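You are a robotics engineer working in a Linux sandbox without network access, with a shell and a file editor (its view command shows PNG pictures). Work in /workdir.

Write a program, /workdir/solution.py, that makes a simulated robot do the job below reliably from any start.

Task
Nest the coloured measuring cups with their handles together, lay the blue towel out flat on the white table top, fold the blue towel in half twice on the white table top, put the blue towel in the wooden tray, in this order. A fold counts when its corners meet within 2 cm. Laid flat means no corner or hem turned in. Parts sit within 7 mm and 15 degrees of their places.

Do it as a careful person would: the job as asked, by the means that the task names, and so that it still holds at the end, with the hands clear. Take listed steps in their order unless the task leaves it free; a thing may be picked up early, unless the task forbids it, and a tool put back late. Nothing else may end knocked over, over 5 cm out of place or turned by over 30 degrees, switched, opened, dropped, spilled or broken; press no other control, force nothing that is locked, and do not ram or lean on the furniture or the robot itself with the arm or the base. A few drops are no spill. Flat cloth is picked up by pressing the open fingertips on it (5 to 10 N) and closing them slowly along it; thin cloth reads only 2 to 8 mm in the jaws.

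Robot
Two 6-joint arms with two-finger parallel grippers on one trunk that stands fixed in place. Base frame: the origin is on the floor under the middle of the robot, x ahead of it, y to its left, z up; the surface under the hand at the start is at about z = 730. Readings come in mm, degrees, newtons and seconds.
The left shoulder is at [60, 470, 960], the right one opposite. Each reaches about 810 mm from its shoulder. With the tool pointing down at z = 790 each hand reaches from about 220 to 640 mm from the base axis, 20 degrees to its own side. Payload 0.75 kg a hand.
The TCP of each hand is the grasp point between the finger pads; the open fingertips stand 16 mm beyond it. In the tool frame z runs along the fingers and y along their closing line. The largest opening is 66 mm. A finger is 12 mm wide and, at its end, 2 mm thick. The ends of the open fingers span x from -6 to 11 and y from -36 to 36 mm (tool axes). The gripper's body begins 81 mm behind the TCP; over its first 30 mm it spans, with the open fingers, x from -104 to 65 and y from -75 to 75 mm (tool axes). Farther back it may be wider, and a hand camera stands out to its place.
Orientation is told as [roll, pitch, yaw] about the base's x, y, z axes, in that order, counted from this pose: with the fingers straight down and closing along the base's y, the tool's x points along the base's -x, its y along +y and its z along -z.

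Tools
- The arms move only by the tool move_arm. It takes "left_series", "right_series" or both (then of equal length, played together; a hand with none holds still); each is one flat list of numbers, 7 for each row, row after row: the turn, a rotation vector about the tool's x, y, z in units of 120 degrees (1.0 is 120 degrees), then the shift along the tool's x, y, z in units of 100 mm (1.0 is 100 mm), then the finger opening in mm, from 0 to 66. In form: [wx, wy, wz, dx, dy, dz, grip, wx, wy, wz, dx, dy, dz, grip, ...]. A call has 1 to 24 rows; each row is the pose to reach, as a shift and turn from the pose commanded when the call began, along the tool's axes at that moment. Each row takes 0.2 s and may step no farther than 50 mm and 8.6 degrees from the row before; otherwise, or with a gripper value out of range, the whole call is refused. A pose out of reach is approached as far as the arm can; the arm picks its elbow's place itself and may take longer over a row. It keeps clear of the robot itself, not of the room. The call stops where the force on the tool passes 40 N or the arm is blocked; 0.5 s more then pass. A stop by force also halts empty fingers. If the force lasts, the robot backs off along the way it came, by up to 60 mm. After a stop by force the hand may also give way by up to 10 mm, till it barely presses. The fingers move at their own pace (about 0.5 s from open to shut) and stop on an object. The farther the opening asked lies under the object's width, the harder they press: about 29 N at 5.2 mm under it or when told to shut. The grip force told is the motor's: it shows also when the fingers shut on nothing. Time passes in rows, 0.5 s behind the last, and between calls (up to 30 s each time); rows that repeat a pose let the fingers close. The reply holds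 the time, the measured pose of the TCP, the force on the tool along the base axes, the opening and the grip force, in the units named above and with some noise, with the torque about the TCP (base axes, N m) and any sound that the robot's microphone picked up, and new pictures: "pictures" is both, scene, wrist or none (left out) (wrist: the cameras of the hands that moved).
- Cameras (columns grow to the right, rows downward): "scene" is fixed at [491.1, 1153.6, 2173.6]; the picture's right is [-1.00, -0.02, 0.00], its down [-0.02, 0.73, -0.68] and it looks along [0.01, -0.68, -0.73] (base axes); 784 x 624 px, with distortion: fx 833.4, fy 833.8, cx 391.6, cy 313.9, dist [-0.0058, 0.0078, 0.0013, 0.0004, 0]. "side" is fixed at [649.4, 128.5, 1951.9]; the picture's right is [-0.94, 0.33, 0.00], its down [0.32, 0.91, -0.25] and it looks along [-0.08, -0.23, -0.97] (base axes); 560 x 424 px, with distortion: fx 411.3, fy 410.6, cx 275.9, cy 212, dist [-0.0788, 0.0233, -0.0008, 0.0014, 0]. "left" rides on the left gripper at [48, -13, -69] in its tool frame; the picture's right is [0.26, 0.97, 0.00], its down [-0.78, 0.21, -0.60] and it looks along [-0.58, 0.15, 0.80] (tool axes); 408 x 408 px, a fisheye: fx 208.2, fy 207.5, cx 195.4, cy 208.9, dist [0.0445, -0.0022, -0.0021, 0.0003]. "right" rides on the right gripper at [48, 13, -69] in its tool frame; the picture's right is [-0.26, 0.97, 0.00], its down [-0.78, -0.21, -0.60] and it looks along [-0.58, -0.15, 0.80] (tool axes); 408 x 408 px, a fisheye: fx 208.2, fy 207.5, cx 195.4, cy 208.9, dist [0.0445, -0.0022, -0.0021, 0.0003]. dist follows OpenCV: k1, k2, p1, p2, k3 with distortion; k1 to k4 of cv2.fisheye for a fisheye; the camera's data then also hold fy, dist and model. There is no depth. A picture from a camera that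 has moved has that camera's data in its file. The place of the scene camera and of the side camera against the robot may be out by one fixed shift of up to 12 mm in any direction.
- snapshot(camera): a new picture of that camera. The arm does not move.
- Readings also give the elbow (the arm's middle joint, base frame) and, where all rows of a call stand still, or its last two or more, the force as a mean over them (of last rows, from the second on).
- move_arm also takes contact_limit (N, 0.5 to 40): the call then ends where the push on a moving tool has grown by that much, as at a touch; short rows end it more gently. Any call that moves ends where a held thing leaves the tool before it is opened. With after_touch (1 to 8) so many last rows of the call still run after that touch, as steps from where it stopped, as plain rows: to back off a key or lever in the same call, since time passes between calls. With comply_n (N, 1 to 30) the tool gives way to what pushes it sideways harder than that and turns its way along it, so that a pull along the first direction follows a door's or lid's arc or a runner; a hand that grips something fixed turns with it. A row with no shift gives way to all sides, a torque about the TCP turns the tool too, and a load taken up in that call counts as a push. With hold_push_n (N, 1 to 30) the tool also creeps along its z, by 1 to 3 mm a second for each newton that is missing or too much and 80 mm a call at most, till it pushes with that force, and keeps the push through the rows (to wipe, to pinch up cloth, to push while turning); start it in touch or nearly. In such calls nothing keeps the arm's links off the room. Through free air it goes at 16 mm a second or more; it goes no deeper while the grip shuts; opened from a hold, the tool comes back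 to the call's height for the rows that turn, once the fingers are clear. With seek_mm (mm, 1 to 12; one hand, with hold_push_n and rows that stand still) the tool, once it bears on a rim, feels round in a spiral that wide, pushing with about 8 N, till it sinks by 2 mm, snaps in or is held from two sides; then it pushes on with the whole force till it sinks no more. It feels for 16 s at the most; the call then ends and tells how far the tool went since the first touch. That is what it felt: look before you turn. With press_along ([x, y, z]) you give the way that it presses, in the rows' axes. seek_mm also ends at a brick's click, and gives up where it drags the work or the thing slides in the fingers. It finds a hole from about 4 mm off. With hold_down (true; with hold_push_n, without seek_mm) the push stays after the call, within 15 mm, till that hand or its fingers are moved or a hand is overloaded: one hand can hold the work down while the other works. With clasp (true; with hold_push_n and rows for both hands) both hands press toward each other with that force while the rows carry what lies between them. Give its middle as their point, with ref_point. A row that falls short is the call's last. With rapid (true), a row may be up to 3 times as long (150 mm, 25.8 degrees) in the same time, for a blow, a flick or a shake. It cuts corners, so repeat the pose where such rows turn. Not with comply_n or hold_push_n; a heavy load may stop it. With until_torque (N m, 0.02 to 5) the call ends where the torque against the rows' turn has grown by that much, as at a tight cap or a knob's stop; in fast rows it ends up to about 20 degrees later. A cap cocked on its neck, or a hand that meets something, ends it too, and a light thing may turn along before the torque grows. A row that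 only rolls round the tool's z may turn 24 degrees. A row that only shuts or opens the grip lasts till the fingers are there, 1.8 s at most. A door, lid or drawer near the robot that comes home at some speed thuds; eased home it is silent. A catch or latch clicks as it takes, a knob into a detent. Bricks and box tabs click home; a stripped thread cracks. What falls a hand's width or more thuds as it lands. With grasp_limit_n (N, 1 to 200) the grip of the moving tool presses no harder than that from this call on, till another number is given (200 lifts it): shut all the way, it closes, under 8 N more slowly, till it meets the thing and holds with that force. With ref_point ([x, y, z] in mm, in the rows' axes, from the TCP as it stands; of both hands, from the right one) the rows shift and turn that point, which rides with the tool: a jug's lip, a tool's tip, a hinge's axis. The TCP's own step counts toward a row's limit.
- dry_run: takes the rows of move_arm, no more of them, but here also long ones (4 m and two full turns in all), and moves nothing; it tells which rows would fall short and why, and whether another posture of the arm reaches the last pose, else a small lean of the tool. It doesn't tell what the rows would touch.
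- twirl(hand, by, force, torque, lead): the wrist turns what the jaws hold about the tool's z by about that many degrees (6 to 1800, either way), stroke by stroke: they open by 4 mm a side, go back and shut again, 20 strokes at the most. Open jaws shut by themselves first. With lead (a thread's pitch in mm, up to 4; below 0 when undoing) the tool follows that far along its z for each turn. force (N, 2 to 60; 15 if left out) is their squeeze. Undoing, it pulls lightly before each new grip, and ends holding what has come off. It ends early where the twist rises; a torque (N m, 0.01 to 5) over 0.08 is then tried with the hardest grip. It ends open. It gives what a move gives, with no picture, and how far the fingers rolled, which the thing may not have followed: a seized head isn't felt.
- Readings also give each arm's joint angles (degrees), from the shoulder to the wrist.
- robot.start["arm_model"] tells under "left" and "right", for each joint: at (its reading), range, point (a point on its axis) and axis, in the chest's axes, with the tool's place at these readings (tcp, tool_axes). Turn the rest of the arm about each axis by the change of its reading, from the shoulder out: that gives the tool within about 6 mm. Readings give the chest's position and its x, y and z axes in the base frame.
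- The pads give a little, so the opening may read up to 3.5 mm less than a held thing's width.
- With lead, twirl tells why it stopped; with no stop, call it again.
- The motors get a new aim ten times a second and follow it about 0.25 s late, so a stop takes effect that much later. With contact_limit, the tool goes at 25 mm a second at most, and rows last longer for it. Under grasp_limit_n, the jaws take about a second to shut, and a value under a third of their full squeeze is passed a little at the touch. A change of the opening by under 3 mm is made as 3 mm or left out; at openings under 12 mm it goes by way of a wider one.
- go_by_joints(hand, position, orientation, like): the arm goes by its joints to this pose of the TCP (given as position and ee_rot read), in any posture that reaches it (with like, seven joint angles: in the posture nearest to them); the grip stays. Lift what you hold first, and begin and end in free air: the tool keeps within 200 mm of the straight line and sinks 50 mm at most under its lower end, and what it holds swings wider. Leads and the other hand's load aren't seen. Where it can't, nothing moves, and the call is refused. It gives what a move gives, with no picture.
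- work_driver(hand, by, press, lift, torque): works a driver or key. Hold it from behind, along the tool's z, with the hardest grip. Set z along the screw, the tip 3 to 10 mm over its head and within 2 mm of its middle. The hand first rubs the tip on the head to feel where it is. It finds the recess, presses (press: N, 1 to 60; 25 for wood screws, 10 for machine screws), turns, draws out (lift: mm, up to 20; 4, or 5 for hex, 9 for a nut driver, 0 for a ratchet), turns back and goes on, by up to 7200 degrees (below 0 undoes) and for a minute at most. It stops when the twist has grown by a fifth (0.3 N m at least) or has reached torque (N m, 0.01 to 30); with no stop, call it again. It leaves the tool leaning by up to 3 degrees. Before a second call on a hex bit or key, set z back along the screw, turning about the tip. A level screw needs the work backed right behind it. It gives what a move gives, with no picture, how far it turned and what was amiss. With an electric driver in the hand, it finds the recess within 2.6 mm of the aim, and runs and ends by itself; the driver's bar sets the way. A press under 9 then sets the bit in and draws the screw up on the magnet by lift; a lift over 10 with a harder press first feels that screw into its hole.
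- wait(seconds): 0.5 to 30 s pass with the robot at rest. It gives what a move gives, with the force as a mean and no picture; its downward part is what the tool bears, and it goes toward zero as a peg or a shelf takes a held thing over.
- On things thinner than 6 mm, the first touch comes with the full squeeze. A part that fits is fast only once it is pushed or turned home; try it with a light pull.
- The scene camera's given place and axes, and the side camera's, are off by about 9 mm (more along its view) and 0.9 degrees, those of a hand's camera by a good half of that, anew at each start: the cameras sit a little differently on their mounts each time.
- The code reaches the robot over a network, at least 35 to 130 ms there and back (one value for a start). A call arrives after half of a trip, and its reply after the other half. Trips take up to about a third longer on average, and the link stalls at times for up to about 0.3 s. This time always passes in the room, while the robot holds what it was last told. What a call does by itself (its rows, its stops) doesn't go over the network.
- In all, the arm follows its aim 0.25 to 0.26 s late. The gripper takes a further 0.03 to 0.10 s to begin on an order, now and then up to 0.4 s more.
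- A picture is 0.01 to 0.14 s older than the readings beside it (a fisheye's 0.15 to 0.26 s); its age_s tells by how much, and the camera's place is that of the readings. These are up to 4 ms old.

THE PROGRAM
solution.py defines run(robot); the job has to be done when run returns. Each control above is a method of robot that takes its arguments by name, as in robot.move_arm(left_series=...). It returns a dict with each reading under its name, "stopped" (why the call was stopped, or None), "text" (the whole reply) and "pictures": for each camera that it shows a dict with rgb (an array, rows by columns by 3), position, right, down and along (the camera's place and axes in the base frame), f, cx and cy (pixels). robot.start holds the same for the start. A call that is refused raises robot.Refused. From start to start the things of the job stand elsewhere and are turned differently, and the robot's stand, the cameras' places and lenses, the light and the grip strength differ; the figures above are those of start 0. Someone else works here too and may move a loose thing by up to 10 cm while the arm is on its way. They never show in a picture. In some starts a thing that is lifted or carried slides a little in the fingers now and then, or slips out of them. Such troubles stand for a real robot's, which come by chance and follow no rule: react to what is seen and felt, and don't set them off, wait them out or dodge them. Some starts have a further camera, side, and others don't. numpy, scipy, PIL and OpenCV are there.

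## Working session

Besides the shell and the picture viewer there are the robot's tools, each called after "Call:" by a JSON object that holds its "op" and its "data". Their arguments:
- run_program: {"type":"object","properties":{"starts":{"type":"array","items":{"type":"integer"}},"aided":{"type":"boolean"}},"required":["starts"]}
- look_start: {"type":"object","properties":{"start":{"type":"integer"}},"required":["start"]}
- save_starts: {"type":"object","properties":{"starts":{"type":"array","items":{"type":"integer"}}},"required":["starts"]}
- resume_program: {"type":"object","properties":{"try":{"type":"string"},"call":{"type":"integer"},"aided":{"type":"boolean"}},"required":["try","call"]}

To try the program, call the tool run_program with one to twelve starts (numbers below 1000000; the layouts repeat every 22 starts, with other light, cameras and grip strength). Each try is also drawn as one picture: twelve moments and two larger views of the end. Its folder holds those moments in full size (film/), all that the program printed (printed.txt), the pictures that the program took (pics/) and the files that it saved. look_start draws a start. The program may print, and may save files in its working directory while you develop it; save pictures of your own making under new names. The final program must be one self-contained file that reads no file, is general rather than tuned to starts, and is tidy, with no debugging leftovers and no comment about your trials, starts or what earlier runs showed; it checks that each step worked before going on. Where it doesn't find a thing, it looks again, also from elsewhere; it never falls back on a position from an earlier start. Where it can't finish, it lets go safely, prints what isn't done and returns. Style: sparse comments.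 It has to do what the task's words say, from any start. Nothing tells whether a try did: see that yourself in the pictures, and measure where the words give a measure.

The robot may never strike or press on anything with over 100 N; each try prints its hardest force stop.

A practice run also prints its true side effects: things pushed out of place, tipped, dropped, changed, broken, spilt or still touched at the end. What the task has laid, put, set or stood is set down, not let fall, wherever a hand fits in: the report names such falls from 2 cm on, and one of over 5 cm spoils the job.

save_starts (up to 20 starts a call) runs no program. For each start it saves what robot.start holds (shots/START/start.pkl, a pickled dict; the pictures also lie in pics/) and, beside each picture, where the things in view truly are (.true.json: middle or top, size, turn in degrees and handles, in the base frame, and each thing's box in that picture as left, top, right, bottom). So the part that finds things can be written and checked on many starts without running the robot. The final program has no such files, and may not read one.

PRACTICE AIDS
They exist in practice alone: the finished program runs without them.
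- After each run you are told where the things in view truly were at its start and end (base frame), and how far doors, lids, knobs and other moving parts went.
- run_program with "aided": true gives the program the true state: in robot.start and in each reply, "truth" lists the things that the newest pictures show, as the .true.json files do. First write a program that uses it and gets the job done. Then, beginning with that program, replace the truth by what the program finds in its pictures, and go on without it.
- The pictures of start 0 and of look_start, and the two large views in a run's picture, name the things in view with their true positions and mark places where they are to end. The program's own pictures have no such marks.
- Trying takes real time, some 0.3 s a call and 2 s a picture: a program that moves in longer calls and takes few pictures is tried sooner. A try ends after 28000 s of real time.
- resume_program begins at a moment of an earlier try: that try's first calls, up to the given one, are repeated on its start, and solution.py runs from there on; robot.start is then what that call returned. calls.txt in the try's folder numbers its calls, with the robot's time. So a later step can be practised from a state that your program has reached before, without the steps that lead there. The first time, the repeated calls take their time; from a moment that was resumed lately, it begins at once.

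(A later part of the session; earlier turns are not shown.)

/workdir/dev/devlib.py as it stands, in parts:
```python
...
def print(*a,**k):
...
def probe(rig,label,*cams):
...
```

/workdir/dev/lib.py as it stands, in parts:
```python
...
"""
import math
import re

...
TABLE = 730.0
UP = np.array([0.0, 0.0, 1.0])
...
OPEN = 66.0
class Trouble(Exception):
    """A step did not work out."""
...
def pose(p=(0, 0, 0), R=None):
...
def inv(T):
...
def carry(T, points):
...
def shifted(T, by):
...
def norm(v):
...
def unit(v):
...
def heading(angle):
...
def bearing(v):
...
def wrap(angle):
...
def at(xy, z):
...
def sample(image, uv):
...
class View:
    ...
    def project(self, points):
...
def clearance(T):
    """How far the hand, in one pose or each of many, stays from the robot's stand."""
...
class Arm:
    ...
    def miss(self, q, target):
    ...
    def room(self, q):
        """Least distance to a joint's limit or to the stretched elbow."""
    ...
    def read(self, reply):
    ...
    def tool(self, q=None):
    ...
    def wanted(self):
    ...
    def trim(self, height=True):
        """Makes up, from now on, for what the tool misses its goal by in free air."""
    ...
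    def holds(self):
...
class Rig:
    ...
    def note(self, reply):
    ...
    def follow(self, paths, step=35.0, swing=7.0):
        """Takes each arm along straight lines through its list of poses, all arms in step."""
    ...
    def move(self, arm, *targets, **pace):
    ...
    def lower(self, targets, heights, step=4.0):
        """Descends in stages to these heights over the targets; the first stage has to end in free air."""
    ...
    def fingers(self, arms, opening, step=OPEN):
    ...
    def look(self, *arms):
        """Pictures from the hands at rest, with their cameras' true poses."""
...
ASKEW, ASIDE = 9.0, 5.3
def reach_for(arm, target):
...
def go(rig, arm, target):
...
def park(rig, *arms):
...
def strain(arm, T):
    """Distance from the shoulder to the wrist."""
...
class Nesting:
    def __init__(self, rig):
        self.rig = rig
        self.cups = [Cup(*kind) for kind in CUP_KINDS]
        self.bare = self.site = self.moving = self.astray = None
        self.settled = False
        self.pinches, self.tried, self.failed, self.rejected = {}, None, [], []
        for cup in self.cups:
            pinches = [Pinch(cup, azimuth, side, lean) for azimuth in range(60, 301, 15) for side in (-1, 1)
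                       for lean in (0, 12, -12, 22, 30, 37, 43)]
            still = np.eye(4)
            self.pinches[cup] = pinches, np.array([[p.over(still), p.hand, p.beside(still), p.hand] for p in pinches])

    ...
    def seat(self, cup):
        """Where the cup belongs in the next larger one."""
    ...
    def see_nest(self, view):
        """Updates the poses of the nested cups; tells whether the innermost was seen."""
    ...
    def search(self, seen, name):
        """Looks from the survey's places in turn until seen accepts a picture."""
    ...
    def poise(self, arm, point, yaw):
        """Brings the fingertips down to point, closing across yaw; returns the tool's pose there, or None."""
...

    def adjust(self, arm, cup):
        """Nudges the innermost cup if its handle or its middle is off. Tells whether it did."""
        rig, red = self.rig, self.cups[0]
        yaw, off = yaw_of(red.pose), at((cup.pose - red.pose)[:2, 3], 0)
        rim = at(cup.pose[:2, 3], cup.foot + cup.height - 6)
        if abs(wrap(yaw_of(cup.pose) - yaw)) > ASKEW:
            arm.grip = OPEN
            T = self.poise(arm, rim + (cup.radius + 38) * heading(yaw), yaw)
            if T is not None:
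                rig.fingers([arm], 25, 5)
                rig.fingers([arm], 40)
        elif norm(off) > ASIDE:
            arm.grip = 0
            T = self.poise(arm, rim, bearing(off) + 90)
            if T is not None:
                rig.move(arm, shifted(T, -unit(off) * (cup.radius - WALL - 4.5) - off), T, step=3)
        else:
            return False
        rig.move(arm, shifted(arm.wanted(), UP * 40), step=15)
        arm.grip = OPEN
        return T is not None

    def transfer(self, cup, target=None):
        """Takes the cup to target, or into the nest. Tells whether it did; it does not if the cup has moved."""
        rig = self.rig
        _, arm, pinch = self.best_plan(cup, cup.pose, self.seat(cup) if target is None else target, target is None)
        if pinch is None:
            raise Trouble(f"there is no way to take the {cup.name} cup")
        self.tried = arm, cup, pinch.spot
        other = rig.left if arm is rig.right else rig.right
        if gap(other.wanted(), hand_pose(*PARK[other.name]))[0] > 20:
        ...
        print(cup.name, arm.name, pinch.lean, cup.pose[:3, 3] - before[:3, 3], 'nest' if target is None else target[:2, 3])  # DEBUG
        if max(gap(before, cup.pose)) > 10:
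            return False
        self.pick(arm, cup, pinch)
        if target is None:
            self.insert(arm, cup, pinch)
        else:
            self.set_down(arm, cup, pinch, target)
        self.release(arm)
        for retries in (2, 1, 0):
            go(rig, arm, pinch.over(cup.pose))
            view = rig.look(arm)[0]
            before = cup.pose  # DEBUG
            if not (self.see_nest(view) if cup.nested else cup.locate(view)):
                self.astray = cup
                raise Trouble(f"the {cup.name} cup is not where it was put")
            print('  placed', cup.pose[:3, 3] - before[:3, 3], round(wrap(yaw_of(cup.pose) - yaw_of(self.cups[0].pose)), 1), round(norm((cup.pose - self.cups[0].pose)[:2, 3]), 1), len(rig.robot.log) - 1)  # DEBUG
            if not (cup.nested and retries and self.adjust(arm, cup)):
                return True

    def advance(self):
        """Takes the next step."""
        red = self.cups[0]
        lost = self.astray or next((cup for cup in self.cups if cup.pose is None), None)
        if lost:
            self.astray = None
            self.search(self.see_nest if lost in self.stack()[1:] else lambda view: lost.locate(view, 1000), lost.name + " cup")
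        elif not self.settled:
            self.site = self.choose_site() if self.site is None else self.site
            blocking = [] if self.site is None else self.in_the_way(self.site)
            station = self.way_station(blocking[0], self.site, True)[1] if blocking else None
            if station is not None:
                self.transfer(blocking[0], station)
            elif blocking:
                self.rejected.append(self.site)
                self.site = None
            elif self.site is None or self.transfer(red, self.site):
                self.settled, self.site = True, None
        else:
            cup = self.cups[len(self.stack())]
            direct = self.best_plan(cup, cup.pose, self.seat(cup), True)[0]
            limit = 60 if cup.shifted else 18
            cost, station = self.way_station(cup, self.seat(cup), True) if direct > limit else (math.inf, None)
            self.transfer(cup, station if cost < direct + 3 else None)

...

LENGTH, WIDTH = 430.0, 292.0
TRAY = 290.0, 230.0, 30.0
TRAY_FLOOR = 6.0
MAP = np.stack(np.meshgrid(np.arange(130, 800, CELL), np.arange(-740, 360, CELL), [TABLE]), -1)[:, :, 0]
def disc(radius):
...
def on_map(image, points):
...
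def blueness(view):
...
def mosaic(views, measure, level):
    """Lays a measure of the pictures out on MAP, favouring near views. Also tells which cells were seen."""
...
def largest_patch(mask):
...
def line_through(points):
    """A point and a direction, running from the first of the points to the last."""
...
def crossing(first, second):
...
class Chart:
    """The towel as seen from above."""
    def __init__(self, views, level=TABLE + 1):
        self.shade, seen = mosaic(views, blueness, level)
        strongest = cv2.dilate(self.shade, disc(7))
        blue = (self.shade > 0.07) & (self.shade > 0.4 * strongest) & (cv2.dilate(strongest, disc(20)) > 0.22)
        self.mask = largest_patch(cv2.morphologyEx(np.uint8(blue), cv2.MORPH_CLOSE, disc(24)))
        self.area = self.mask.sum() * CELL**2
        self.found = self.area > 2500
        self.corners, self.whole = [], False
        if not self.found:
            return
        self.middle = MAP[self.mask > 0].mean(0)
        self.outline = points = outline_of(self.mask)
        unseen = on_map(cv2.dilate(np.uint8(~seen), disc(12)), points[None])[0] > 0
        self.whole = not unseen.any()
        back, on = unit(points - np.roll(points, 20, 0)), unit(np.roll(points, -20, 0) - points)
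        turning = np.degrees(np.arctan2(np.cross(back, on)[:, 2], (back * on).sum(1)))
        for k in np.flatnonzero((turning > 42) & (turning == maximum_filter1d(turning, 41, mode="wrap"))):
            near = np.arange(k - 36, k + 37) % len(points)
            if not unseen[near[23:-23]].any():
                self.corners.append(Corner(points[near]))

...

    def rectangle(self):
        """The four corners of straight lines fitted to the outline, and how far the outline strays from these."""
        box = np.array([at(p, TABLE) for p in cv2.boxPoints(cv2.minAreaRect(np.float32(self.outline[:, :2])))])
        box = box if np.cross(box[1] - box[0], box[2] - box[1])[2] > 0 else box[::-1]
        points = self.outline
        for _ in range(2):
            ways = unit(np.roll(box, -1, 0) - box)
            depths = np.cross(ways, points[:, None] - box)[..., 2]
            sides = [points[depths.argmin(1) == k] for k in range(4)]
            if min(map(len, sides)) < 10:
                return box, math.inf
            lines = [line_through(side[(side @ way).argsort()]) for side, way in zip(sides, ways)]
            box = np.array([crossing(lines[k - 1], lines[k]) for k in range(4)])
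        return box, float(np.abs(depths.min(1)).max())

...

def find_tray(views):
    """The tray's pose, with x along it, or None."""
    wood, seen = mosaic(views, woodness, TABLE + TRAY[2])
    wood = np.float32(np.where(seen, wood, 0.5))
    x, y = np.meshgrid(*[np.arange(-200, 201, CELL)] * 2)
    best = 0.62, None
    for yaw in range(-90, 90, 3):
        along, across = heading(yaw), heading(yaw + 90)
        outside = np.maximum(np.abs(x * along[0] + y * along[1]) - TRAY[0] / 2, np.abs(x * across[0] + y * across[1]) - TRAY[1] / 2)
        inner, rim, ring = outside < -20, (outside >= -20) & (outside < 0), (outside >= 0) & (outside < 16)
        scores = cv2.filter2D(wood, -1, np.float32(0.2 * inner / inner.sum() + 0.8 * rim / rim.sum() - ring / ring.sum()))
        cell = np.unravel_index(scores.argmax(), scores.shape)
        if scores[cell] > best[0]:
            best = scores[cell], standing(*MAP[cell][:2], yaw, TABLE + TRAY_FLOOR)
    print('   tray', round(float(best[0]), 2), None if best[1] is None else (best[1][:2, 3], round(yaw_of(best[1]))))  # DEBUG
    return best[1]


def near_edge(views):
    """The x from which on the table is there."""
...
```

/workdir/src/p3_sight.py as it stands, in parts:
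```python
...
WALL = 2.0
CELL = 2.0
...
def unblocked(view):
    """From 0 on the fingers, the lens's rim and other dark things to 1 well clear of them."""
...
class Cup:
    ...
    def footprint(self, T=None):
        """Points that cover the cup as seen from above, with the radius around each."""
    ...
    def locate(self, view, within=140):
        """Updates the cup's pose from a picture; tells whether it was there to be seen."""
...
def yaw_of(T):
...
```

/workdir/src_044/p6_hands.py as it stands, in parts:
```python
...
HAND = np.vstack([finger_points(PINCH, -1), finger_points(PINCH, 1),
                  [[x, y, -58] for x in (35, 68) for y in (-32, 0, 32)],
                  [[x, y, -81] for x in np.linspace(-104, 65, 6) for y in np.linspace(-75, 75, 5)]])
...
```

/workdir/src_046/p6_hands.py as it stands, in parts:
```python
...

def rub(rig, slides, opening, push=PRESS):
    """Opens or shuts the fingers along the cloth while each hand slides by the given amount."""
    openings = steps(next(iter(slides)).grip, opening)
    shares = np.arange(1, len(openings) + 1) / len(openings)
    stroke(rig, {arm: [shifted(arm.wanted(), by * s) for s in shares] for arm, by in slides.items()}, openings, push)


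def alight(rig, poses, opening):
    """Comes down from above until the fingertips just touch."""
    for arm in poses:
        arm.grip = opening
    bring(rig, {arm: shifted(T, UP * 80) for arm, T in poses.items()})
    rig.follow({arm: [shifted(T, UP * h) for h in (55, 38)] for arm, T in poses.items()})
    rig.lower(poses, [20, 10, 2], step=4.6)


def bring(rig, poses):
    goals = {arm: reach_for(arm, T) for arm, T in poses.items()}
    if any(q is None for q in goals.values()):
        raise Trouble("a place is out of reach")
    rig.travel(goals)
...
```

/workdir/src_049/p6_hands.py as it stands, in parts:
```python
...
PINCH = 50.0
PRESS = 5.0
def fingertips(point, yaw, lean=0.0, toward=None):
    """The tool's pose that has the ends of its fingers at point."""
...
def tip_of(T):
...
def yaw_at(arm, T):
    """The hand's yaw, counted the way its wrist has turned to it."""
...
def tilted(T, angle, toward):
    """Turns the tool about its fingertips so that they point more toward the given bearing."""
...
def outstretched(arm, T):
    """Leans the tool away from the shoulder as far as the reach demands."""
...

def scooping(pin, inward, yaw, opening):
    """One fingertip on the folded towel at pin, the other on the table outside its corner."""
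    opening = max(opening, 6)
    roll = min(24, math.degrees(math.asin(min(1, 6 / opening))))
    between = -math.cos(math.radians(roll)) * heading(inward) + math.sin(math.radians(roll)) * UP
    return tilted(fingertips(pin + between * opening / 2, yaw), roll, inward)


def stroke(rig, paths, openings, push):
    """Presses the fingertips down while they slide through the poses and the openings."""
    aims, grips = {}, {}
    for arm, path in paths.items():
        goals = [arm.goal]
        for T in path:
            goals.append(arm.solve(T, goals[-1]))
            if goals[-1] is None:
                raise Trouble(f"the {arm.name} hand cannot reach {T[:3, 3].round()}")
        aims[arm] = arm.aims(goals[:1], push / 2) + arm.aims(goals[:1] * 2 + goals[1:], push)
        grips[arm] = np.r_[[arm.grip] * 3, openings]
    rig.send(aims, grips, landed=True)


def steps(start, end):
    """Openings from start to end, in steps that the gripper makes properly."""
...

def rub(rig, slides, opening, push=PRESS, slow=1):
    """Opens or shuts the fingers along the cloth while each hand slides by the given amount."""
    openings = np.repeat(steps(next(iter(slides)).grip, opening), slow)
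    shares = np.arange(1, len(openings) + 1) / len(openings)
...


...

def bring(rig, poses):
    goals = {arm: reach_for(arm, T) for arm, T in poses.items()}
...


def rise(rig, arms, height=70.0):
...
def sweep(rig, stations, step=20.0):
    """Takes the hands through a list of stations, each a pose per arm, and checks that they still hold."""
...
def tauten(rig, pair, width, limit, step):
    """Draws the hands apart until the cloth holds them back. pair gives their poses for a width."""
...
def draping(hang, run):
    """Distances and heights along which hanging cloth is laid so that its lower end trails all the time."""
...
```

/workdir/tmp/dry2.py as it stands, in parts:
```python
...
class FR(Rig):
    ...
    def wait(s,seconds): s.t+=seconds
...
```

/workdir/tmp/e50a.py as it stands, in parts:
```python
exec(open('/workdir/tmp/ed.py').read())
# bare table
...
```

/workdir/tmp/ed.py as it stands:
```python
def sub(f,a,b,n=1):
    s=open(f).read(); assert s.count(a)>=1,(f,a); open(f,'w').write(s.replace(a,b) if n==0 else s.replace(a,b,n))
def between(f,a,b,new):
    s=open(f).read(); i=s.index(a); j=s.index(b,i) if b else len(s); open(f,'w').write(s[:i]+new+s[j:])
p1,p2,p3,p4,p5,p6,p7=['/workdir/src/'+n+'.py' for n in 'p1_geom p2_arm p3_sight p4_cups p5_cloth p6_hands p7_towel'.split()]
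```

View /workdir/tmp/m.png

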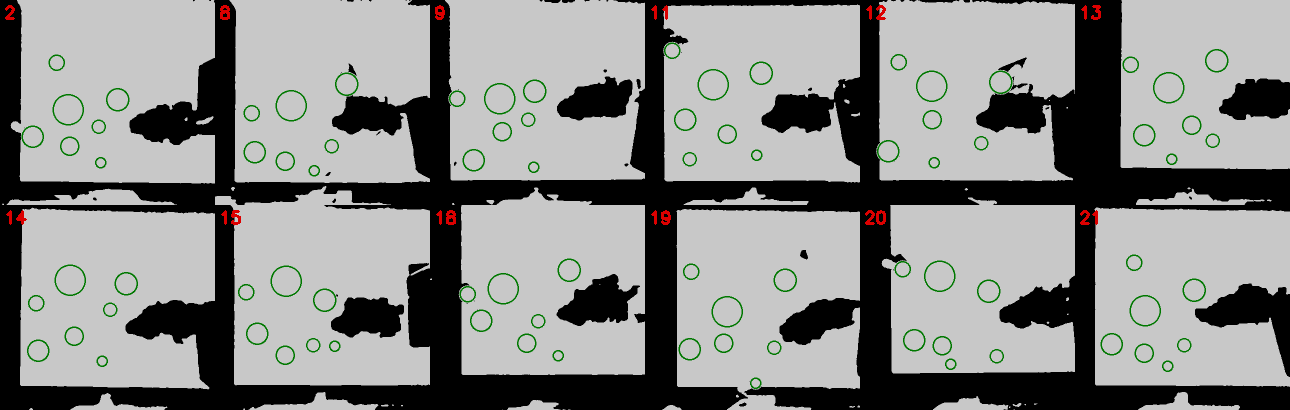

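```bash
cd /workdir && cat > tmp/e50b.py <<'EOF'
exec(open('/workdir/tmp/ed.py').read())
sub(p4,"self.bare = self.site = self.moving = self.astray = None","self.bare = self.site = self.moving = self.astray = self.lookout = None")
between(p4,'    def adjust(self, arm, cup):','    def transfer(','''    def adjust(self, askew=ASKEW, aside=ASIDE):
        """Nudges the cups if the innermost handle is off or they are not on one axis. Tells whether it did."""
        rig, arm, stack = self.rig, self.lookout[0], self.stack()
        red, cup = stack[0], stack[-1]
        yaw, twist = yaw_of(red.pose), wrap(yaw_of(cup.pose) - yaw_of(red.pose))
        rim = at(cup.pose[:2, 3], cup.foot + cup.height - 6)
        outermost, innermost = (at((inner.pose - red.pose)[:2, 3], 0) for inner in (stack[1], cup))
        if abs(twist) > 22:
            arm.grip = 0
            bearings = yaw + np.sign(twist) * np.linspace(abs(twist) + 25, 22, 10)
            arc = [rim + (cup.radius + 35) * heading(angle) for angle in bearings]
            T = self.poise(arm, arc[0], bearings.mean())
            if T is not None:
                rig.move(arm, *[shifted(T, point - arc[0]) for point in arc], step=6)
        elif abs(twist) > askew:
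            arm.grip = OPEN
            T = self.poise(arm, rim + (cup.radius + 38) * heading(yaw), yaw)
            if T is not None:
                rig.fingers([arm], 25, 5)
                rig.fingers([arm], 40)
        elif max(norm(outermost), norm(innermost)) > aside:
            # The innermost cup is pushed from within; once their play is used up, it takes the others along.
            off, carried = (outermost, stack[1:]) if norm(outermost) > aside - 1.5 else (innermost, [cup])
            play = sum(outer.radius - WALL - inner.radius for outer, inner in zip(carried, carried[1:]))
            spare, free = min(2, play / 4), cup.radius - WALL - 4.5
            arm.grip = 0
            T = self.poise(arm, rim, bearing(off) + 90)
            if T is not None:
                ends = [spare - play - free, spare + free, 0] if play > 2 else [-play - free, 0]
                rig.move(arm, *[shifted(T, end * unit(off) - innermost) for end in ends], step=3)
        else:
            return False
        rig.move(arm, shifted(arm.wanted(), UP * 40), step=15)
        return T is not None

    def true_up(self, *tolerances):
        """Looks into the nest, and nudges its cups until they sit on one axis with their handles together."""
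        (arm, pinch), top = self.lookout, self.stack()[-1]
        for retries in (3, 2, 1, 0):
            arm.grip = OPEN
            go(self.rig, arm, pinch.over(self.seat(top)))
            if not self.see_nest(self.rig.look(arm)[0]):
                self.astray = top
                raise Trouble(f"the {top.name} cup is not where it was put")
            print('  nest', round(wrap(yaw_of(top.pose) - yaw_of(self.cups[0].pose)), 1), [round(norm((cup.pose - self.cups[0].pose)[:2, 3]), 1) for cup in self.stack()[1:]], len(self.rig.robot.log) - 1)  # DEBUG
            if not (retries and self.adjust(*tolerances)):
                return

''')
between(p4,'''        self.release(arm)
        for retries in (2, 1, 0):''','        elif not self.settled:','''        self.release(arm)
        if cup.nested:
            self.lookout = arm, pinch
            self.true_up()
            return True
        go(rig, arm, pinch.over(cup.pose))
        if not cup.locate(rig.look(arm)[0]):
            self.astray = cup
            raise Trouble(f"the {cup.name} cup is not where it was put")
        return True

    def advance(self):
        """Takes the next step."""
        red = self.cups[0]
        lost = self.astray or next((cup for cup in self.cups if cup.pose is None), None)
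        self.astray = None
        if lost in self.stack()[1:]:
            self.search(self.see_nest, "nest")
            park(self.rig, *self.rig.arms)
            if self.adjust():
                self.true_up()
        elif lost:
            self.search(lambda view: lost.locate(view, 1000), lost.name + " cup")
''')
# cloth
between(p5,'    def rectangle(self):','def find_tray(views):','''    def bulge(self, start, end):
        """How far the outline keeps away from this line."""
        return norm(np.linspace(start, end, 30)[:, None] - self.outline).min(1).max()

    def rectangle(self):
        """The corners of four lines fitted to the outline, anticlockwise from the near left one."""
        points = self.outline
        box = np.array([at(p, TABLE) for p in cv2.boxPoints(cv2.minAreaRect(np.float32(points[:, :2])))])
        box = box if np.cross(box[1] - box[0], box[2] - box[1])[2] > 0 else box[::-1]
        for _ in range(2):
            ways = unit(np.roll(box, -1, 0) - box)
            nearest = np.cross(ways, points[:, None] - box)[..., 2].argmin(1)
            sides = [points[nearest == k] for k in range(4)]
            if min(map(len, sides)) >= 10:
                lines = [line_through(side[(side @ way).argsort()]) for side, way in zip(sides, ways)]
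                box = np.array([crossing(lines[k - 1], lines[k]) for k in range(4)])
        return np.roll(box, -(box[:, 1] - box[:, 0]).argmax(), 0)

    def flaws(self, deep, wide):
        """How far the outline is from a rectangle of this size, and how much of its bluntest corner is missing."""
        if not self.whole:
            return math.inf, math.inf
        box, points, apexes, blunts, skews = self.rectangle(), self.outline, [], [], []
        for k in range(4):
            outward = unit(unit(box[k] - box[k - 1]) + unit(box[k] - box[k - 3]))
            near = points[((points @ outward).argmax() + np.arange(-36, 37)) % len(points)]
            before, after = line_through(near[:24]), line_through(near[49:])
            apexes.append(crossing(before, after))
            blunts.append(((apexes[-1] - near) @ outward).min())
            skews.append(abs(wrap(bearing(after[1]) - bearing(before[1]) - 90)))
        sides = np.roll(apexes, -1, 0) - apexes
        dent = np.cross(unit(sides), points[:, None] - apexes)[..., 2].min(1).max()
        print('   flaws', norm(sides), round(dent), np.round(skews), np.round(blunts))  # DEBUG
        return max(dent, *skews, *np.abs(norm(sides) - [wide, deep] * 2) - 2), max(blunts)


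def dark_stripe(shade, point, way, along):
    """How far along way the middle of the nearest dark stripe lies from point."""
    s, t = np.meshgrid(np.arange(-CHECKS, CHECKS + 1, CELL), np.arange(8, 62, CELL))
    profile, weights = on_map(shade, point + s[..., None] * way + t[..., None] * along).mean(0), np.hanning(s.shape[1])
    wave = (profile - np.average(profile, weights=weights)) * weights * np.exp(2j * np.pi * s[0] / CHECKS)
    return np.angle(wave.sum()) * CHECKS / (2 * np.pi)


''')
sub(p5,"LENGTH, WIDTH = 430.0, 292.0\n","LENGTH, WIDTH = 430.0, 292.0\nCHECKS = 36.0\n")
sub(p5,"        self.shade, seen = mosaic(views, blueness, level)\n","        self.views = views\n        self.shade, seen = mosaic(views, blueness, level)\n")
sub(p5,'''def find_tray(views):''','''def hanging_length(view, top):
    """How far the towel reaches down from top, seen from the left."""
    aside, down = np.meshgrid(np.arange(-130, 131, CELL), np.arange(0, top[2] - TABLE, CELL))
    uv = view.project(top + aside[..., None] * heading(0) - down[..., None] * UP)
    blue = np.uint8(sample(blueness(view) * (unblocked(view) > 0.3), uv) > 0.15)
    blue = cv2.morphologyEx(cv2.morphologyEx(blue, cv2.MORPH_OPEN, disc(2)), cv2.MORPH_CLOSE, disc(20))
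    return down[largest_patch(blue) > 0].max(initial=0)


def find_tray(views):''')
# hands
between(p6,'def rub(rig, slides','def bring(rig, poses):','''def rub(rig, slides, opening, push=PRESS):
    """Opens or shuts the fingers along the cloth while each hand slides by the given amount."""
    openings = steps(next(iter(slides)).grip, opening)
    shares = np.arange(1, len(openings) + 1) / len(openings)
    stroke(rig, {arm: [shifted(arm.wanted(), by * s) for s in shares] for arm, by in slides.items()}, openings, push)


def hover(rig, poses, opening):
    for arm in poses:
        arm.grip = opening
    bring(rig, {arm: shifted(T, UP * 80) for arm, T in poses.items()})
    rig.follow({arm: [shifted(T, UP * h) for h in (55, 38)] for arm, T in poses.items()})


def alight(rig, poses):
    """Comes down from hovering until the fingertips just touch."""
    rig.lower(poses, [20, 10, 2], step=4.6)


''')
EOF
python3 tmp/e50b.py && cat > src/p7_towel.py <<'EOF'


# ---------------------------------------------------------------- spreading, folding and stowing the towel

class Fold:
    """A fold made by pinching both ends of its crease, lifting, and laying the doubled towel down again.

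    The crease ends up at place, with the cloth trailing toward the given bearing.
    Stations are distances from place, heights, and rolls of the hands.
    """

    def __init__(self, opening, push, insets, place, trailing, leans, stations):
        self.opening, self.push, self.insets = opening, push, insets
        self.place, self.trailing, self.leans, self.stations = at(place, TABLE), trailing, leans, stations


FOLDS = [Fold(50, 5.0, (19, 19), (335, -76), -8, (10, 5),
              [(190, 230, 10), (275, 225, 15), (255, 202, 15), (215, 190, 15), (185, 173, 15), (140, 140, 20),
               (70, 70, 25), (20, 10, 28)]),
         Fold(66, 4.0, (17, 30), (405, -85), 75, (24, 18),
              [(100, 150, 10), (195, 145, 15), (180, 126, 15), (145, 113, 15), (115, 96, 18), (70, 62, 22), (20, 12, 22)])]
SIZES = [(WIDTH - 7, LENGTH - 7), (LENGTH / 2 - 6, WIDTH - 2), (LENGTH / 2, WIDTH / 2)]
HANG = 262.0


class Towel:
    def __init__(self, rig, cups):
        self.rig, self.cups = rig, cups
        self.sides = {rig.left: 1, rig.right: -1}
        self.tray = self.heights = self.near = None
        self.middle = -90.0
        self.laid = []
        self.misses = self.trails = self.lays = 0
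        self.style, self.scoop = (55, -12, False, 0, 'air'), (42, 5, 80)  # DEBUG

    # What is where

    def look_at_tray(self, pictures=1):
        """Finds the tray and notes how high things stand on the table. Returns the pictures."""
        rig, arm, views = self.rig, self.rig.right, []
        arm.grip = OPEN
        place = at((450, -470), 0) if self.tray is None else self.tray[:3, 3]
        for aside in ((0, -70), (90, 0), (-90, 0), (0, 150)):
            bring(rig, {arm: outstretched(arm, fingertips(at(place[:2] + aside, TABLE + 270), 90))})
            views += rig.look(arm)
            tray = find_tray(views)
            if tray is not None:
                self.tray = tray
                if len(views) >= pictures and norm((tray[:3, 3] - place)[:2]) < 45 + 100 * (len(views) > 1):
                    break
        if self.tray is None:
            raise Trouble("the tray is not to be seen")
        outside = (np.abs(carry(inv(self.tray), MAP)[..., :2]) - np.array(TRAY[:2]) / 2).max(-1)
        self.heights = np.float32(np.where(outside > 0, 0, np.where(outside > -12, TRAY[2], TRAY_FLOOR)))
        for cup in self.cups:
            for point, radius in zip(*cup.footprint()):
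                self.heights[norm((MAP - point)[..., :2]) < radius] = cup.foot + cup.height - TABLE
        lane, ys = self.heights[:, np.abs(MAP[0, :, 0] - 430) < 150].any(1), MAP[:, 0, 1]
        self.middle = (ys[lane & (ys < -90)].max(initial=-400) + ys[lane & (ys > -90)].min(initial=220)) / 2
        self.middle = np.clip(self.middle, -130, -55)
        return views

    def chart(self, *places):
        """Looks down from each of the places, which give a point and a yaw per arm."""
        views = []
        for place in places:
            for arm in place:
                arm.grip = OPEN
            bring(self.rig, {arm: outstretched(arm, fingertips(at(point, TABLE + 235), yaw)) for arm, (point, yaw) in place.items()})
            views += self.rig.look(*place)
        return Chart(views)

    def scan(self):
        chart = self.chart(*[{arm: ((x, self.middle + 15 + side * aside), -10 * side) for arm, side in self.sides.items()}
                             for x, aside in ((335, 150), (490, 170))])
        self.near = near_edge(chart.views) if self.near is None else self.near
        return chart

    def touches(self, T):
        points = carry(T, HAND)
        heights = on_map(cv2.dilate(self.heights, disc(7)), points[None])[0]
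        return ((heights > TRAY_FLOOR) & (points[:, 2] < TABLE + heights + 8)).any()

    # Taking hold and letting go

    def pinch_pose(self, arm, point, yaw, slack=20, flips=(0,)):
        """The easiest pose for a pinch at point whose ridge runs about along yaw, or None."""
        options = []
        point = at(point, TABLE + min(TRAY_FLOOR, on_map(self.heights, point[None, None])[0, 0]))
        for twist in range(-slack, slack + 1, 10):
            for flip in flips:
                for lean in (0, 10, -10, 20, -20, 28, -28, 35, -35):
                    T = fingertips(point, yaw + twist + flip, lean)
                    if strain(arm, T) < 578 and clearance(T) > 0:
                        options.append((abs(lean) + abs(twist) + 0.1 * flip + 0.6 * max(0, strain(arm, T) - 550), T))
        for _, T in sorted(options, key=lambda option: option[0]):
            qs = [reach_for(arm, shifted(T, UP * h)) for h in (0, 80)]
            if all(q is not None and arm.room(q) > 2 and q[4] > 12 for q in qs) and not self.touches(T):
                return T
        return None

    def bite(self, chart, corner):
        """The point nearest to the corner at which both fingertips are on the cloth; farther in after a miss."""
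        inward = heading(corner.inward)
        across = np.cross(UP, inward) * (PINCH / 2 + 3)
        for inset in range(34, 60, 3):
            point = corner.tip + inward * inset
            if on_map(chart.mask, np.array([[point - across, point + across]])).all():
                break
        return point + inward * 5 * (self.misses % 4)

    def pinch(self, poses, slides=None, opening=PINCH):
        rig, slides = self.rig, slides or {arm: 0 * UP for arm in poses}
        hover(rig, poses, opening)
        alight(rig, poses)
        rub(rig, slides, 0, PRESS + 1.5 * (self.misses % 3))
        print('   shut', [(arm.name, tip_of(poses[arm]).round(), arm.width, round(tip_of(arm.tool())[2] - TABLE, 1), arm.offset) for arm in poses])  # DEBUG
        self.misses += 1
        if not all(arm.holds() for arm in poses):
            rub(rig, {arm: -by for arm, by in slides.items()}, opening)
            raise Trouble("a pinch missed the towel")
        sweep(rig, [{arm: shifted(arm.wanted(), UP * h) for arm in poses} for h in (8, 25, 70)], 35)
        self.misses = 0

    def withdraw(self, arms):
        """Opens the hands that are low and lifts them clear."""
        arms = [arm for arm in arms if tip_of(arm.wanted())[2] < TABLE + 110]
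        if arms:
            self.rig.fingers(arms, PINCH)
            self.rig.follow({arm: [outstretched(arm, shifted(arm.wanted(), UP * h)) for h in (25, 100)] for arm in arms})

    def retried(self, arm, attempt):
        """Lets one hand try up to three times while the other keeps its hold."""
        for retries in (2, 1, 0):
            try:
                return attempt()
            except Trouble as trouble:
                if not retries or not any(other.holds() for other in self.rig.arms if other is not arm):
                    raise
                print(trouble)
                self.withdraw([arm])

    def let_go(self):
        """Lays down whatever the hands still hold and lifts them clear."""
        rig, paths = self.rig, {}
        holding = [arm for arm in rig.arms if arm.holds()]
        self.withdraw([arm for arm in rig.arms if arm not in holding])
        if len(holding) == 1:
            park(rig, rig.left if holding[0] is rig.right else rig.right)
        for arm in holding:
            spot = tip = tip_of(arm.wanted())
            if tip[2] > TABLE + 130:
                aside = 180 if len(holding) == 2 else 80
                spot = at(tip[:2].clip((320, self.middle - aside), (520, self.middle + aside)), 0)
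            low = TABLE + 18 + on_map(cv2.dilate(self.heights, disc(45)), spot[None, None])[0, 0]
            yaw = bearing(arm.wanted()[:3, 1]) - 90
            paths[arm] = [outstretched(arm, fingertips(at(spot, z), yaw)) for z in ((tip[2] + low) / 2, low)]
        if holding:
            rig.follow(paths, step=25)
            self.withdraw(holding)

    # From a heap to a bare hem

    def grab(self, chart):
        """Pinches the heap with the right hand, by a corner if it can. Else the left hand draws it nearer."""
        rig = self.rig
        corners = sorted(chart.corners, key=lambda corner: -corner.tip[1] - 100 * corner.square)
        spots = [(self.bite(chart, corner), corner.inward) for corner in corners]
        inside = MAP[cv2.erode(chart.mask, disc(20)) > 0][::60]
        spots += [(point, 45) for point in inside[norm(inside - rig.right.shoulder).argsort()]]
        twist = (0, 35, -35, 70)[self.misses % 4]
        for arm, other in (rig.arms[::-1], rig.arms):
            for point, yaw in spots[self.misses // 2:] + spots:
                grasp = self.pinch_pose(arm, point, yaw + twist, slack=60)
                if grasp is not None:
                    park(rig, other)
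                    self.pinch({arm: grasp})
                    if arm is rig.left:
                        sweep(rig, [{arm: outstretched(arm, fingertips(np.array([380, -60, TABLE + 250]), -45))}])
                    return
        raise Trouble("the towel is out of reach")

    def trail(self):
        """Hangs the towel from the right hand and draws it out so that its lowest corner trails. Returns its length."""
        rig, left, right = self.rig, self.rig.left, self.rig.right
        top = np.array([360, 70, TABLE + 535])
        bring(rig, {right: outstretched(right, fingertips(np.array([380, -120, TABLE + 300]), 20, 20, 50))})
        sweep(rig, [{right: fingertips(top, 60, 80)}], 30)
        left.grip = OPEN
        bring(rig, {left: fingertips(np.array([370, 320, TABLE + 140]), -92, 40)})
        length = hanging_length(rig.look(left)[0], tip_of(right.tool()))
        note(rig.robot, 'hang', length=length, tip=tip_of(right.tool()))  # DEBUG
        scale = np.clip(length + 30, 320, 520)
        sweep(rig, [{right: outstretched(right, fingertips(np.array([x, top[1] - scale * run, TABLE + scale * height]), yaw, lean))}
                    for x, run, height, yaw, lean in ((358, 0.04, 0.94, 65, 74), (355, 0.21, 0.8, 75, 62),
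                                                      (350, 0.58, 0.51, 90, 42), (340, 0.94, 0.21, 90, 25))])
        return length

    def take_end(self):
        """Pinches the trailing corner with the left hand."""
        left = self.rig.left
        chart = self.chart({left: ((310, 0), 0)}, {left: ((390, -60), 0)})
        corner = max(chart.corners, key=lambda corner: corner.tip[1], default=None)
        if corner is None:
            raise Trouble("the towel's lowest corner is not to be seen")
        note(self.rig.robot, 'end', corner=corner.__dict__)  # DEBUG
        grasp = self.pinch_pose(left, self.bite(chart, corner), corner.inward, slack=40)
        if grasp is None:
            raise Trouble("the towel's lowest corner is out of reach")
        self.pinch({left: grasp})

    def take_hem(self):
        """Pinches the far end of the long hem that starts in the left hand. Returns the hem, or None if it is covered."""
        right = self.rig.right
        chart = self.chart({right: ((310, self.middle - 150), 10)}, {right: ((350, self.middle - 20), 20)})
        held = at(tip_of(self.rig.left.tool()), TABLE) + 28 * heading(90)
        options = [(chart.hem(held, corner.tip), corner) for corner in chart.corners
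                   if 370 < norm(corner.tip - held) < 460 and corner.tip[0] < held[0] - 120]
        score, corner = max(options, key=lambda option: option[0], default=(0, None))
        note(self.rig.robot, 'hem', score=score, held=held, corner=corner and corner.__dict__)  # DEBUG
        grips = self.corner_grips(chart, {right: corner}, corner.tip - held) if score > 0.6 else None
        if grips is None:
            return None
        self.pinch(*grips)
        return corner.tip - held

    def double_over(self, chart):
        """Lays the towel out doubled along a diagonal, which bares a long hem, and opens it by that hem."""
        rig, left, right = self.rig, self.rig.left, self.rig.right
        self.laid = []
        self.grab(chart)
        if not right.holds():
            return self.let_go()
        length = self.trail()
        self.trails += 1
        if length < 480 - 20 * self.trails:
            return self.let_go()
        self.retried(left, self.take_end)
        self.trails = 0

        def pair(x, height, width):
            return {arm: outstretched(arm, fingertips(np.array([x, self.middle - 12 + side * width / 2, TABLE + height]), -90 * side, 10))
                    for arm, side in self.sides.items()}

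        width = min(norm(tip_of(left.tool()) - tip_of(right.tool())), 410)
        sweep(rig, [pair(340, 240, width)], 25)
        width = tauten(rig, lambda width: pair(330, 320, width), width, 455, 18)
        self.drape_away(lambda x, height: pair(x, height, width), 235 if width > 385 else HANG)
        self.withdraw([right])
        hem = self.retried(right, self.take_hem)
        return self.withdraw([left]) if hem is None else self.lay_roughly(hem)

    # From a bare hem to a flat towel

    def hems(self, chart):
        """Long hems that lie on top: how promising each is, its corners from the left, and whether it is the near one."""
        found = []
        for a, b in itertools.permutations(chart.corners, 2):
            if 335 < norm(b.tip - a.tip) < 455 and abs((b.tip - a.tip)[1]) > 200:
                score, near = chart.hem(a.tip, b.tip), b.tip[1] < a.tip[1]
                print('   hem', a.tip[:2], b.tip[:2], round(score, 2), a.square, b.square, round(chart.bulge(a.tip, b.tip)))  # DEBUG
                if score > 0.6:
                    score += 2 * (a.square and b.square) - chart.bulge(a.tip, b.tip) / 20
                    score -= 0.3 * (self.laid[-1:] == [near]) + 2.5 * (self.laid[-3:] == [near] * 3)
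                    found.append((score, (a, b) if near else (b, a), near))
        return sorted(found, key=lambda option: -option[0])

    @staticmethod
    def crease_lean(arm, point, yaw):
        return next((lean for lean in range(20, 36, 2) if strain(arm, fingertips(point, yaw, lean)) < 556), 36)

    def threshold(self):
        """The least x at which the hands may start to lay the towel away from the robot."""
        return max(self.near - 20, 225)

    def site(self, near):
        """The middle of the place for the flat towel, and the bearing of its short sides."""
        free = cv2.distanceTransform(np.uint8(self.heights == 0), cv2.DIST_L2, 5) * CELL
        s, t = np.meshgrid(np.linspace(-WIDTH / 2, WIDTH / 2 + 60 * near, 12), [-LENGTH / 2, LENGTH / 2])
        best = -math.inf, None
        for angle in (-12, -8, -4, 0) if near else (-4, 0):
            d, n = heading(angle), heading(angle + 90)
            for x, y in itertools.product(range(390, 461, 10), range(-120, -29, 5)):
                middle = np.array([x, y, TABLE])
                sides = middle + s[..., None] * d + t[..., None] * n
                camera = middle + (-110 if near else 110) * d + (LENGTH / 2 + 45) * n
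                ends = {arm: middle - side * 126 * d for arm, side in self.sides.items()}
                ends = {arm: fingertips(end, angle, self.crease_lean(arm, end, angle)) for arm, end in ends.items()}
                start = norm((middle + 229 * d + 195 * n - self.rig.left.shoulder)[:2])
                margins = np.array([on_map(free, sides).min(), 15 + on_map(free, camera[None, None]).min(),
                                    sides[..., 0].min() - self.near + 15, 2 * (745 - start) if near else x - self.threshold() - 190,
                                    590 - max(strain(arm, T) for arm, T in ends.items()), 20 + 2 * clearance(ends[self.rig.left]), -45 - y])
                best = max(best, (-np.exp(-margins / 10).sum(), (middle, angle)), key=lambda option: option[0])
        return best[1]

    def corner_grips(self, chart, corners, hem):
        """Pinches that raise a ridge into each corner, and the slides that keep the hem from stretching; or None."""
        poses, slides = {}, {}
        for arm, corner in corners.items():
            poses[arm] = self.pinch_pose(arm, self.bite(chart, corner), corner.inward, 30, (0, 180))
            if poses[arm] is None:
                return None
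            slides[arm] = heading(corner.inward) * min(22, abs(wrap(corner.inward - bearing(self.sides[arm] * hem))) / 2)
        return poses, slides

    def holding(self, hem, middle, angle, slack):
        """The distance at which the hands about stretch the hem, and their poses as they carry it across the given place."""
        rig, d, n = self.rig, heading(angle), heading(angle + 90)
        yaws = {arm: side * np.clip(side * (yaw_at(arm, arm.wanted()) + wrap(angle - 90 - bearing(hem))), -170, 100)
                for arm, side in self.sides.items()}

        def pair(s, height, width, tilt=0):
            return {arm: outstretched(arm, tilted(fingertips(middle + s * d + side * width / 2 * n + UP * height, yaws[arm]), tilt, angle))
                    for arm, side in self.sides.items()}

        return norm(tip_of(rig.left.wanted()) - tip_of(rig.right.wanted())) + np.clip(LENGTH - 7 - norm(hem), 0, slack), pair

    def drape_away(self, pair, hang):
        """Lays hanging cloth down from the table's near edge on. pair gives the hands' poses for an x and a height."""
        start = self.threshold()
        sweep(self.rig, [pair(start, 1.25 * hang)], 30)
        sweep(self.rig, [pair(start + x, height) for x, height in draping(hang, hang + 65)])

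    def lay_roughly(self, hem):
        """Lays the towel away from the robot by the corners in the hands, which leaves the other two clean."""
        rig = self.rig
        width, pair = self.holding(hem, np.array([0, self.middle, TABLE]), 0, 10)
        self.laid.append(False)
        self.used = 'rough'  # DEBUG
        sweep(rig, [pair(370, 200, width - 10)], 30)
        width = tauten(rig, lambda width: pair(400, 320, width), width - 6, width + 30, 9)
        self.drape_away(lambda x, height: pair(x, height, width), HANG)
        self.withdraw(rig.arms)

    def lay_flat(self, corners, near):
        """Lifts the towel by a clean hem and draws it down onto the table, hem first. Tells whether it could try."""
        rig, hem, poses, slides, inwards = self.rig, corners[1].tip - corners[0].tip, {}, {}, {}
        opening, margin, diagonal, tilt, release = self.style
        middle, angle = self.site(near)
        for (arm, side), corner in zip(self.sides.items(), corners):
            twist = math.copysign(45, wrap(bearing(side * hem) - corner.inward))
            along, inward = heading(corner.inward + twist), heading(corner.inward - twist * (not diagonal))
            point = corner.apex + (not diagonal) * 11 * along + (margin - 3 - 2 * diagonal + opening / 2) * inward
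            poses[arm] = self.pinch_pose(arm, point, corner.inward + twist * (1 + diagonal), 0, (0, 180))
            slides[arm] = along * (along @ inward) * opening / 2
            inwards[arm] = heading(angle - 90 * side - twist * (2 - diagonal))
            if poses[arm] is None:
                return False
        hang = WIDTH - (opening + margin) * (0.707 if diagonal else 1)
        self.used = self.style, near  # DEBUG
        self.pinch(poses, slides, opening)
        width, pair = self.holding(hem, middle, angle, 50)
        self.laid.append(near)
        self.lays += 1
        way, d, n = -1 if near else 1, heading(angle), heading(angle + 90)
        sweep(rig, [pair(30 * way, 200, width - 10)], 30)
        width = tauten(rig, lambda width: pair(60 * near, 320, width), width - 6, width + 5, 11)
        if near:
            start = next(s for s in range(290, 0, -10) if norm((middle + s * d + width / 2 * n - rig.left.shoulder)[:2]) < 740)
        else:
            start = middle[0] - self.threshold()
        end, over = hang - WIDTH / 2 - 10 * (release == 'tug'), max(margin, 0) * (not diagonal)
        sweep(rig, [pair(-way * start, 1.2 * hang, width)], 30)
        rig.note(rig.robot.wait(seconds=0.7))
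        probe(rig, 'hanging', 'scene')  # DEBUG
        sweep(rig, [pair(way * (s - start), height, width, way * tilt * np.clip(1.5 - 2 * height / hang, 0, 1))
                    for s, height in draping(hang, start + end + over)])
        for arm in rig.arms:
            arm.trim()
        sweep(rig, [pair(way * (end + over), 15 if release == 'air' else 10, width, way * tilt),
                    pair(way * end, 15 if release == 'air' else 3, width)], 6)
        probe(rig, 'landed', 'left')  # DEBUG
        wide, drift, push = dict(air=(45, 12, 0), tug=(55, -18, 4), rub=(opening + 8, 6, 4))[release]
        rub(rig, {arm: way * drift * d - inwards[arm] * wide / 2 for arm in rig.arms}, wide, push)
        if release == 'tug':
            stroke(rig, {arm: [shifted(arm.wanted(), way * s * d) for s in range(5, 36, 5)] for arm in rig.arms}, [wide] * 7, push)
        rise(rig, rig.arms)
        return True

    def spread(self, chart):
        """Takes one step toward a flat towel. A hem that hung free in one lay is clean for the next."""
        if len(self.laid) < 9 and not self.trails and chart.area > 0.4 * LENGTH * WIDTH:
            for _, corners, near in self.hems(chart):
                if all(corner.square for corner in corners) and self.misses % 4 < 3 and self.lay_flat(corners, near):
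                    return
                hem = corners[1].tip - corners[0].tip
                grips = self.corner_grips(chart, dict(zip(self.rig.arms, corners)), hem)
                if grips is not None:
                    self.pinch(*grips)
                    return self.lay_roughly(hem)
        return self.double_over(chart)

    def close_up(self, arm, corner):
        """A pose from which the hand's camera sees the corner from near by."""
        for yaw in np.array([0, -45, 45, -90, 90, -135, 135]) * self.sides[arm]:
            T = outstretched(arm, fingertips(corner - 45 * heading(yaw) + UP * 55, yaw))
            if clearance(T) > 0 and not self.touches(T) and reach_for(arm, T) is not None:
                return T
        return outstretched(arm, fingertips(corner + UP * 135, 0))

    def corner_views(self, box):
        rig, views = self.rig, []
        for corners in ((box[3], box[2]), (box[0], box[1])):
            poses = {arm: self.close_up(arm, corner) for arm, corner in zip(rig.arms, corners)}
            bring(rig, {arm: shifted(T, UP * 60) for arm, T in poses.items()})
            rig.follow({arm: [T] for arm, T in poses.items()})
            views += rig.look(*rig.arms)
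            rig.follow({arm: [shifted(T, UP * 60)] for arm, T in poses.items()})
        return views

    def lies_flat(self, chart):
        """A white corner looks blunt from afar, so a doubtful one is looked at from near by."""
        leeway = 2 * max(0, self.lays - 10)
        error, blunt = chart.flaws(*SIZES[0])
        if error > 12 + leeway or blunt > 17 + leeway or chart.area < (0.95 - leeway / 400) * LENGTH * WIDTH:
            return False
        return blunt < 7 + leeway or Chart(chart.views + self.corner_views(chart.rectangle())).flaws(*SIZES[0])[1] < 8.5 + leeway

    # Folding

    def fold(self, chart, fold):
        """Halves the towel from left to right."""
        rig, box = self.rig, chart.rectangle()
        ends = np.array([box[0] + box[1], box[2] + box[3]]) / 2
        along = unit(ends[1] - ends[0])
        aside = np.cross(UP, along)
        stripe = math.copysign(6.5, dark_stripe(chart.shade, ends.mean(0) - 35 * along, aside, along))
        ends += np.outer([fold.insets[0], -fold.insets[1]], along)
        width = norm(ends[1] - ends[0])
        leans = [self.crease_lean(arm, end, bearing(along)) for arm, end in zip(rig.arms, ends)]
        leans[0] = max(leans[0], leans[1] - 6)

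        def bar(centre, height, trailing, roll, leans):
            return {arm: tilted(fingertips(centre + side * width / 2 * heading(trailing + 90) + UP * height,
                                           trailing + 180 + 90 * side, side * lean), roll, trailing)
                    for (arm, side), lean in zip(self.sides.items(), leans)}

        # The checks, seen from near by, mark the middle line more finely than the outline does.
        hover(rig, bar(ends.mean(0), 0, bearing(aside), 0, leans), fold.opening)
        shade = mosaic(rig.look(*rig.arms), blueness, TABLE + 2)[0]
        shifts = np.array([dark_stripe(shade, end, aside, way * along) for end, way in zip(ends, (1, -1))]) - stripe
        ends += np.outer(((shifts + CHECKS / 2) % CHECKS - CHECKS / 2).clip(-9, 9), aside)
        middle, lying = ends.mean(0), bearing(ends[1] - ends[0]) + 90
        note(rig.robot, 'crease', ends=ends, shifts=shifts, stripe=stripe, box=box)  # DEBUG
        alight(rig, bar(middle, 0, lying, 0, leans))
        still = {arm: 0 * UP for arm in rig.arms}
        rub(rig, still, 0, fold.push)
        probe(rig, 'shut', 'left', 'right')  # DEBUG
        if not all(arm.holds() and arm.width < 8 for arm in rig.arms):
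            rub(rig, still, fold.opening, fold.push)
            rise(rig, rig.arms)
            raise Trouble("the crease did not come up between the fingers")
        d, (s, height, roll) = heading(fold.trailing), fold.stations[0]
        stations = [bar(middle, h, lying, 0, leans) for h in (10, 40, height - 12)]
        stations.append(bar(fold.place + s * d, height, (lying + fold.trailing) / 2, roll, (25, 15)))
        stations += [bar(fold.place + s * d, height, fold.trailing, roll, fold.leans) for s, height, roll in fold.stations[1:]]
        stations = [{arm: outstretched(arm, T) for arm, T in station.items()} for station in stations]
        sweep(rig, stations[:5])
        probe(rig, 'hanging', 'scene')  # DEBUG
        sweep(rig, stations[5:], 15)
        probe(rig, 'landed', 'scene')  # DEBUG
        rig.fingers(rig.arms, 24)
        rig.follow({arm: [outstretched(arm, shifted(T, UP * height - s * d)) for s, height in ((22, 14), (34, 70))]
                    for arm, T in stations[-1].items()}, step=15)

    # Stowing

    def stow(self, box):
        """Takes the folded towel by the middle of its spine and draws it over the rim into the tray."""
        rig, arm = self.rig, self.rig.right
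        depth, push, high = self.scoop
        inward = bearing(box[2] - box[1]) + 90
        pin = (box[1] + box[2]) / 2 + depth * heading(inward)
        park(rig, rig.left)
        self.look_at_tray()
        hover(rig, {arm: scooping(pin, inward, OPEN)}, OPEN)
        alight(rig, {arm: scooping(pin, inward, OPEN)})
        openings = steps(OPEN, 0)
        stroke(rig, {arm: [shifted(scooping(pin, inward, opening), UP * 2) for opening in openings]}, openings, push)
        probe(rig, 'scooped', 'right')  # DEBUG
        if not arm.holds():
            raise Trouble("the folded towel did not come up between the fingers")
        centre, across = self.tray[:3, 3], heading(yaw_of(self.tray) + 90)
        points = [pin + UP * 12, pin - 50 * heading(inward) + UP * 0.75 * high]
        points += [centre + s * across + UP * (height - TRAY_FLOOR) for s, height in
                   ((210, high), (100, high), (40, max(50, 0.65 * high)), (-10, 35), (depth - 80, TRAY_FLOOR + 12))]
        tail, stations = pin + 90 * heading(inward), []
        for start, end in zip(points, points[1:]):
            for point in np.linspace(start, end, math.ceil(norm(end - start) / 14), endpoint=False):
                inward = bearing(tail - point)
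                tail = point + 90 * heading(inward)
                stations.append({arm: outstretched(arm, scooping(point, inward, 0))})
        k = next(k for k, station in enumerate(stations) if (tip_of(station[arm]) - centre) @ across < 215)  # DEBUG
        sweep(rig, stations[:k]); probe(rig, 'dragged', 'scene'); stations = stations[k:]  # DEBUG
        sweep(rig, stations)
        pin = at(points[-1], centre[2])
        rig.lower({arm: scooping(pin, inward, 0)}, [12, 3])
        probe(rig, 'landed', 'right')  # DEBUG
        openings = steps(6, 26)
        stroke(rig, {arm: [shifted(scooping(pin, inward, opening), UP * 3) for opening in openings]}, openings, 1)
        rig.move(arm, *[shifted(arm.wanted(), UP * height - s * heading(inward)) for s, height in ((0, 10), (12, 30), (25, 80))], step=12)

    def stowed(self):
        """Tells whether the towel lies folded within the tray, and returns what is seen of it."""
        chart = Chart(self.look_at_tray(2), TABLE + TRAY_FLOOR + 3)
        inside = chart.whole and (np.abs(carry(inv(self.tray), chart.outline)[:, :2]) < np.array(TRAY[:2]) / 2 - 5).all()
        return inside and self.folded(chart, 2), chart

    @staticmethod
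    def folded(chart, folds):
        error, blunt = chart.flaws(*SIZES[folds])
        return error < 15 and blunt < 17

    def finish(self):
        folds = None
        self.look_at_tray()
        for _ in range(45):
            try:
                chart = self.scan()
                if not chart.whole:
                    folds, chart = None, Chart(chart.views + self.look_at_tray(2))
                if not chart.found:
                    raise Trouble("the towel is not to be seen")
                stages = () if folds is None else range(max(folds, 1), min(folds + 2, 3))
                folds = next((stage for stage in stages if self.folded(chart, stage)), None)
                if folds is None and self.lies_flat(chart):
                    folds, self.laid = 0, []
                if folds is None:
                    self.spread(chart)
                elif folds < 2:
                    self.fold(chart, FOLDS[folds])
                else:
                    self.stow(chart.rectangle())
                    if self.stowed()[0]:
                        return
            except Trouble as trouble:
                print(trouble)
                self.let_go()
        raise Trouble("the towel is not folded in the tray")
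EOF
python3 - <<'EOF'
exec(open('/workdir/tmp/ed.py').read())
sub(p1,"import math\n","import itertools\nimport math\n")
between(p6,'def scooping(','def stroke(','''def scooping(pin, inward, opening):
    """One fingertip on the folded towel at pin, the other on the table outside its edge."""
    opening = max(opening, 6)
    roll = min(20, math.degrees(math.asin(min(1, 6 / opening))))
    between = -math.cos(math.radians(roll)) * heading(inward) + math.sin(math.radians(roll)) * UP
    return tilted(fingertips(pin + between * opening / 2, inward - 90), roll, inward)


''')
EOF
grep -n "def scooping" -A8 src_049/p6_hands.py | head -12
```

```text
38:def scooping(pin, inward, yaw, opening):
39-    """One fingertip on the folded towel at pin, the other on the table outside its corner."""
40-    opening = max(opening, 6)
41-    roll = min(24, math.degrees(math.asin(min(1, 6 / opening))))
42-    between = -math.cos(math.radians(roll)) * heading(inward) + math.sin(math.radians(roll)) * UP
43-    return tilted(fingertips(pin + between * opening / 2, yaw), roll, inward)
44-
45-
46-def stroke(rig, paths, openings, push):
```

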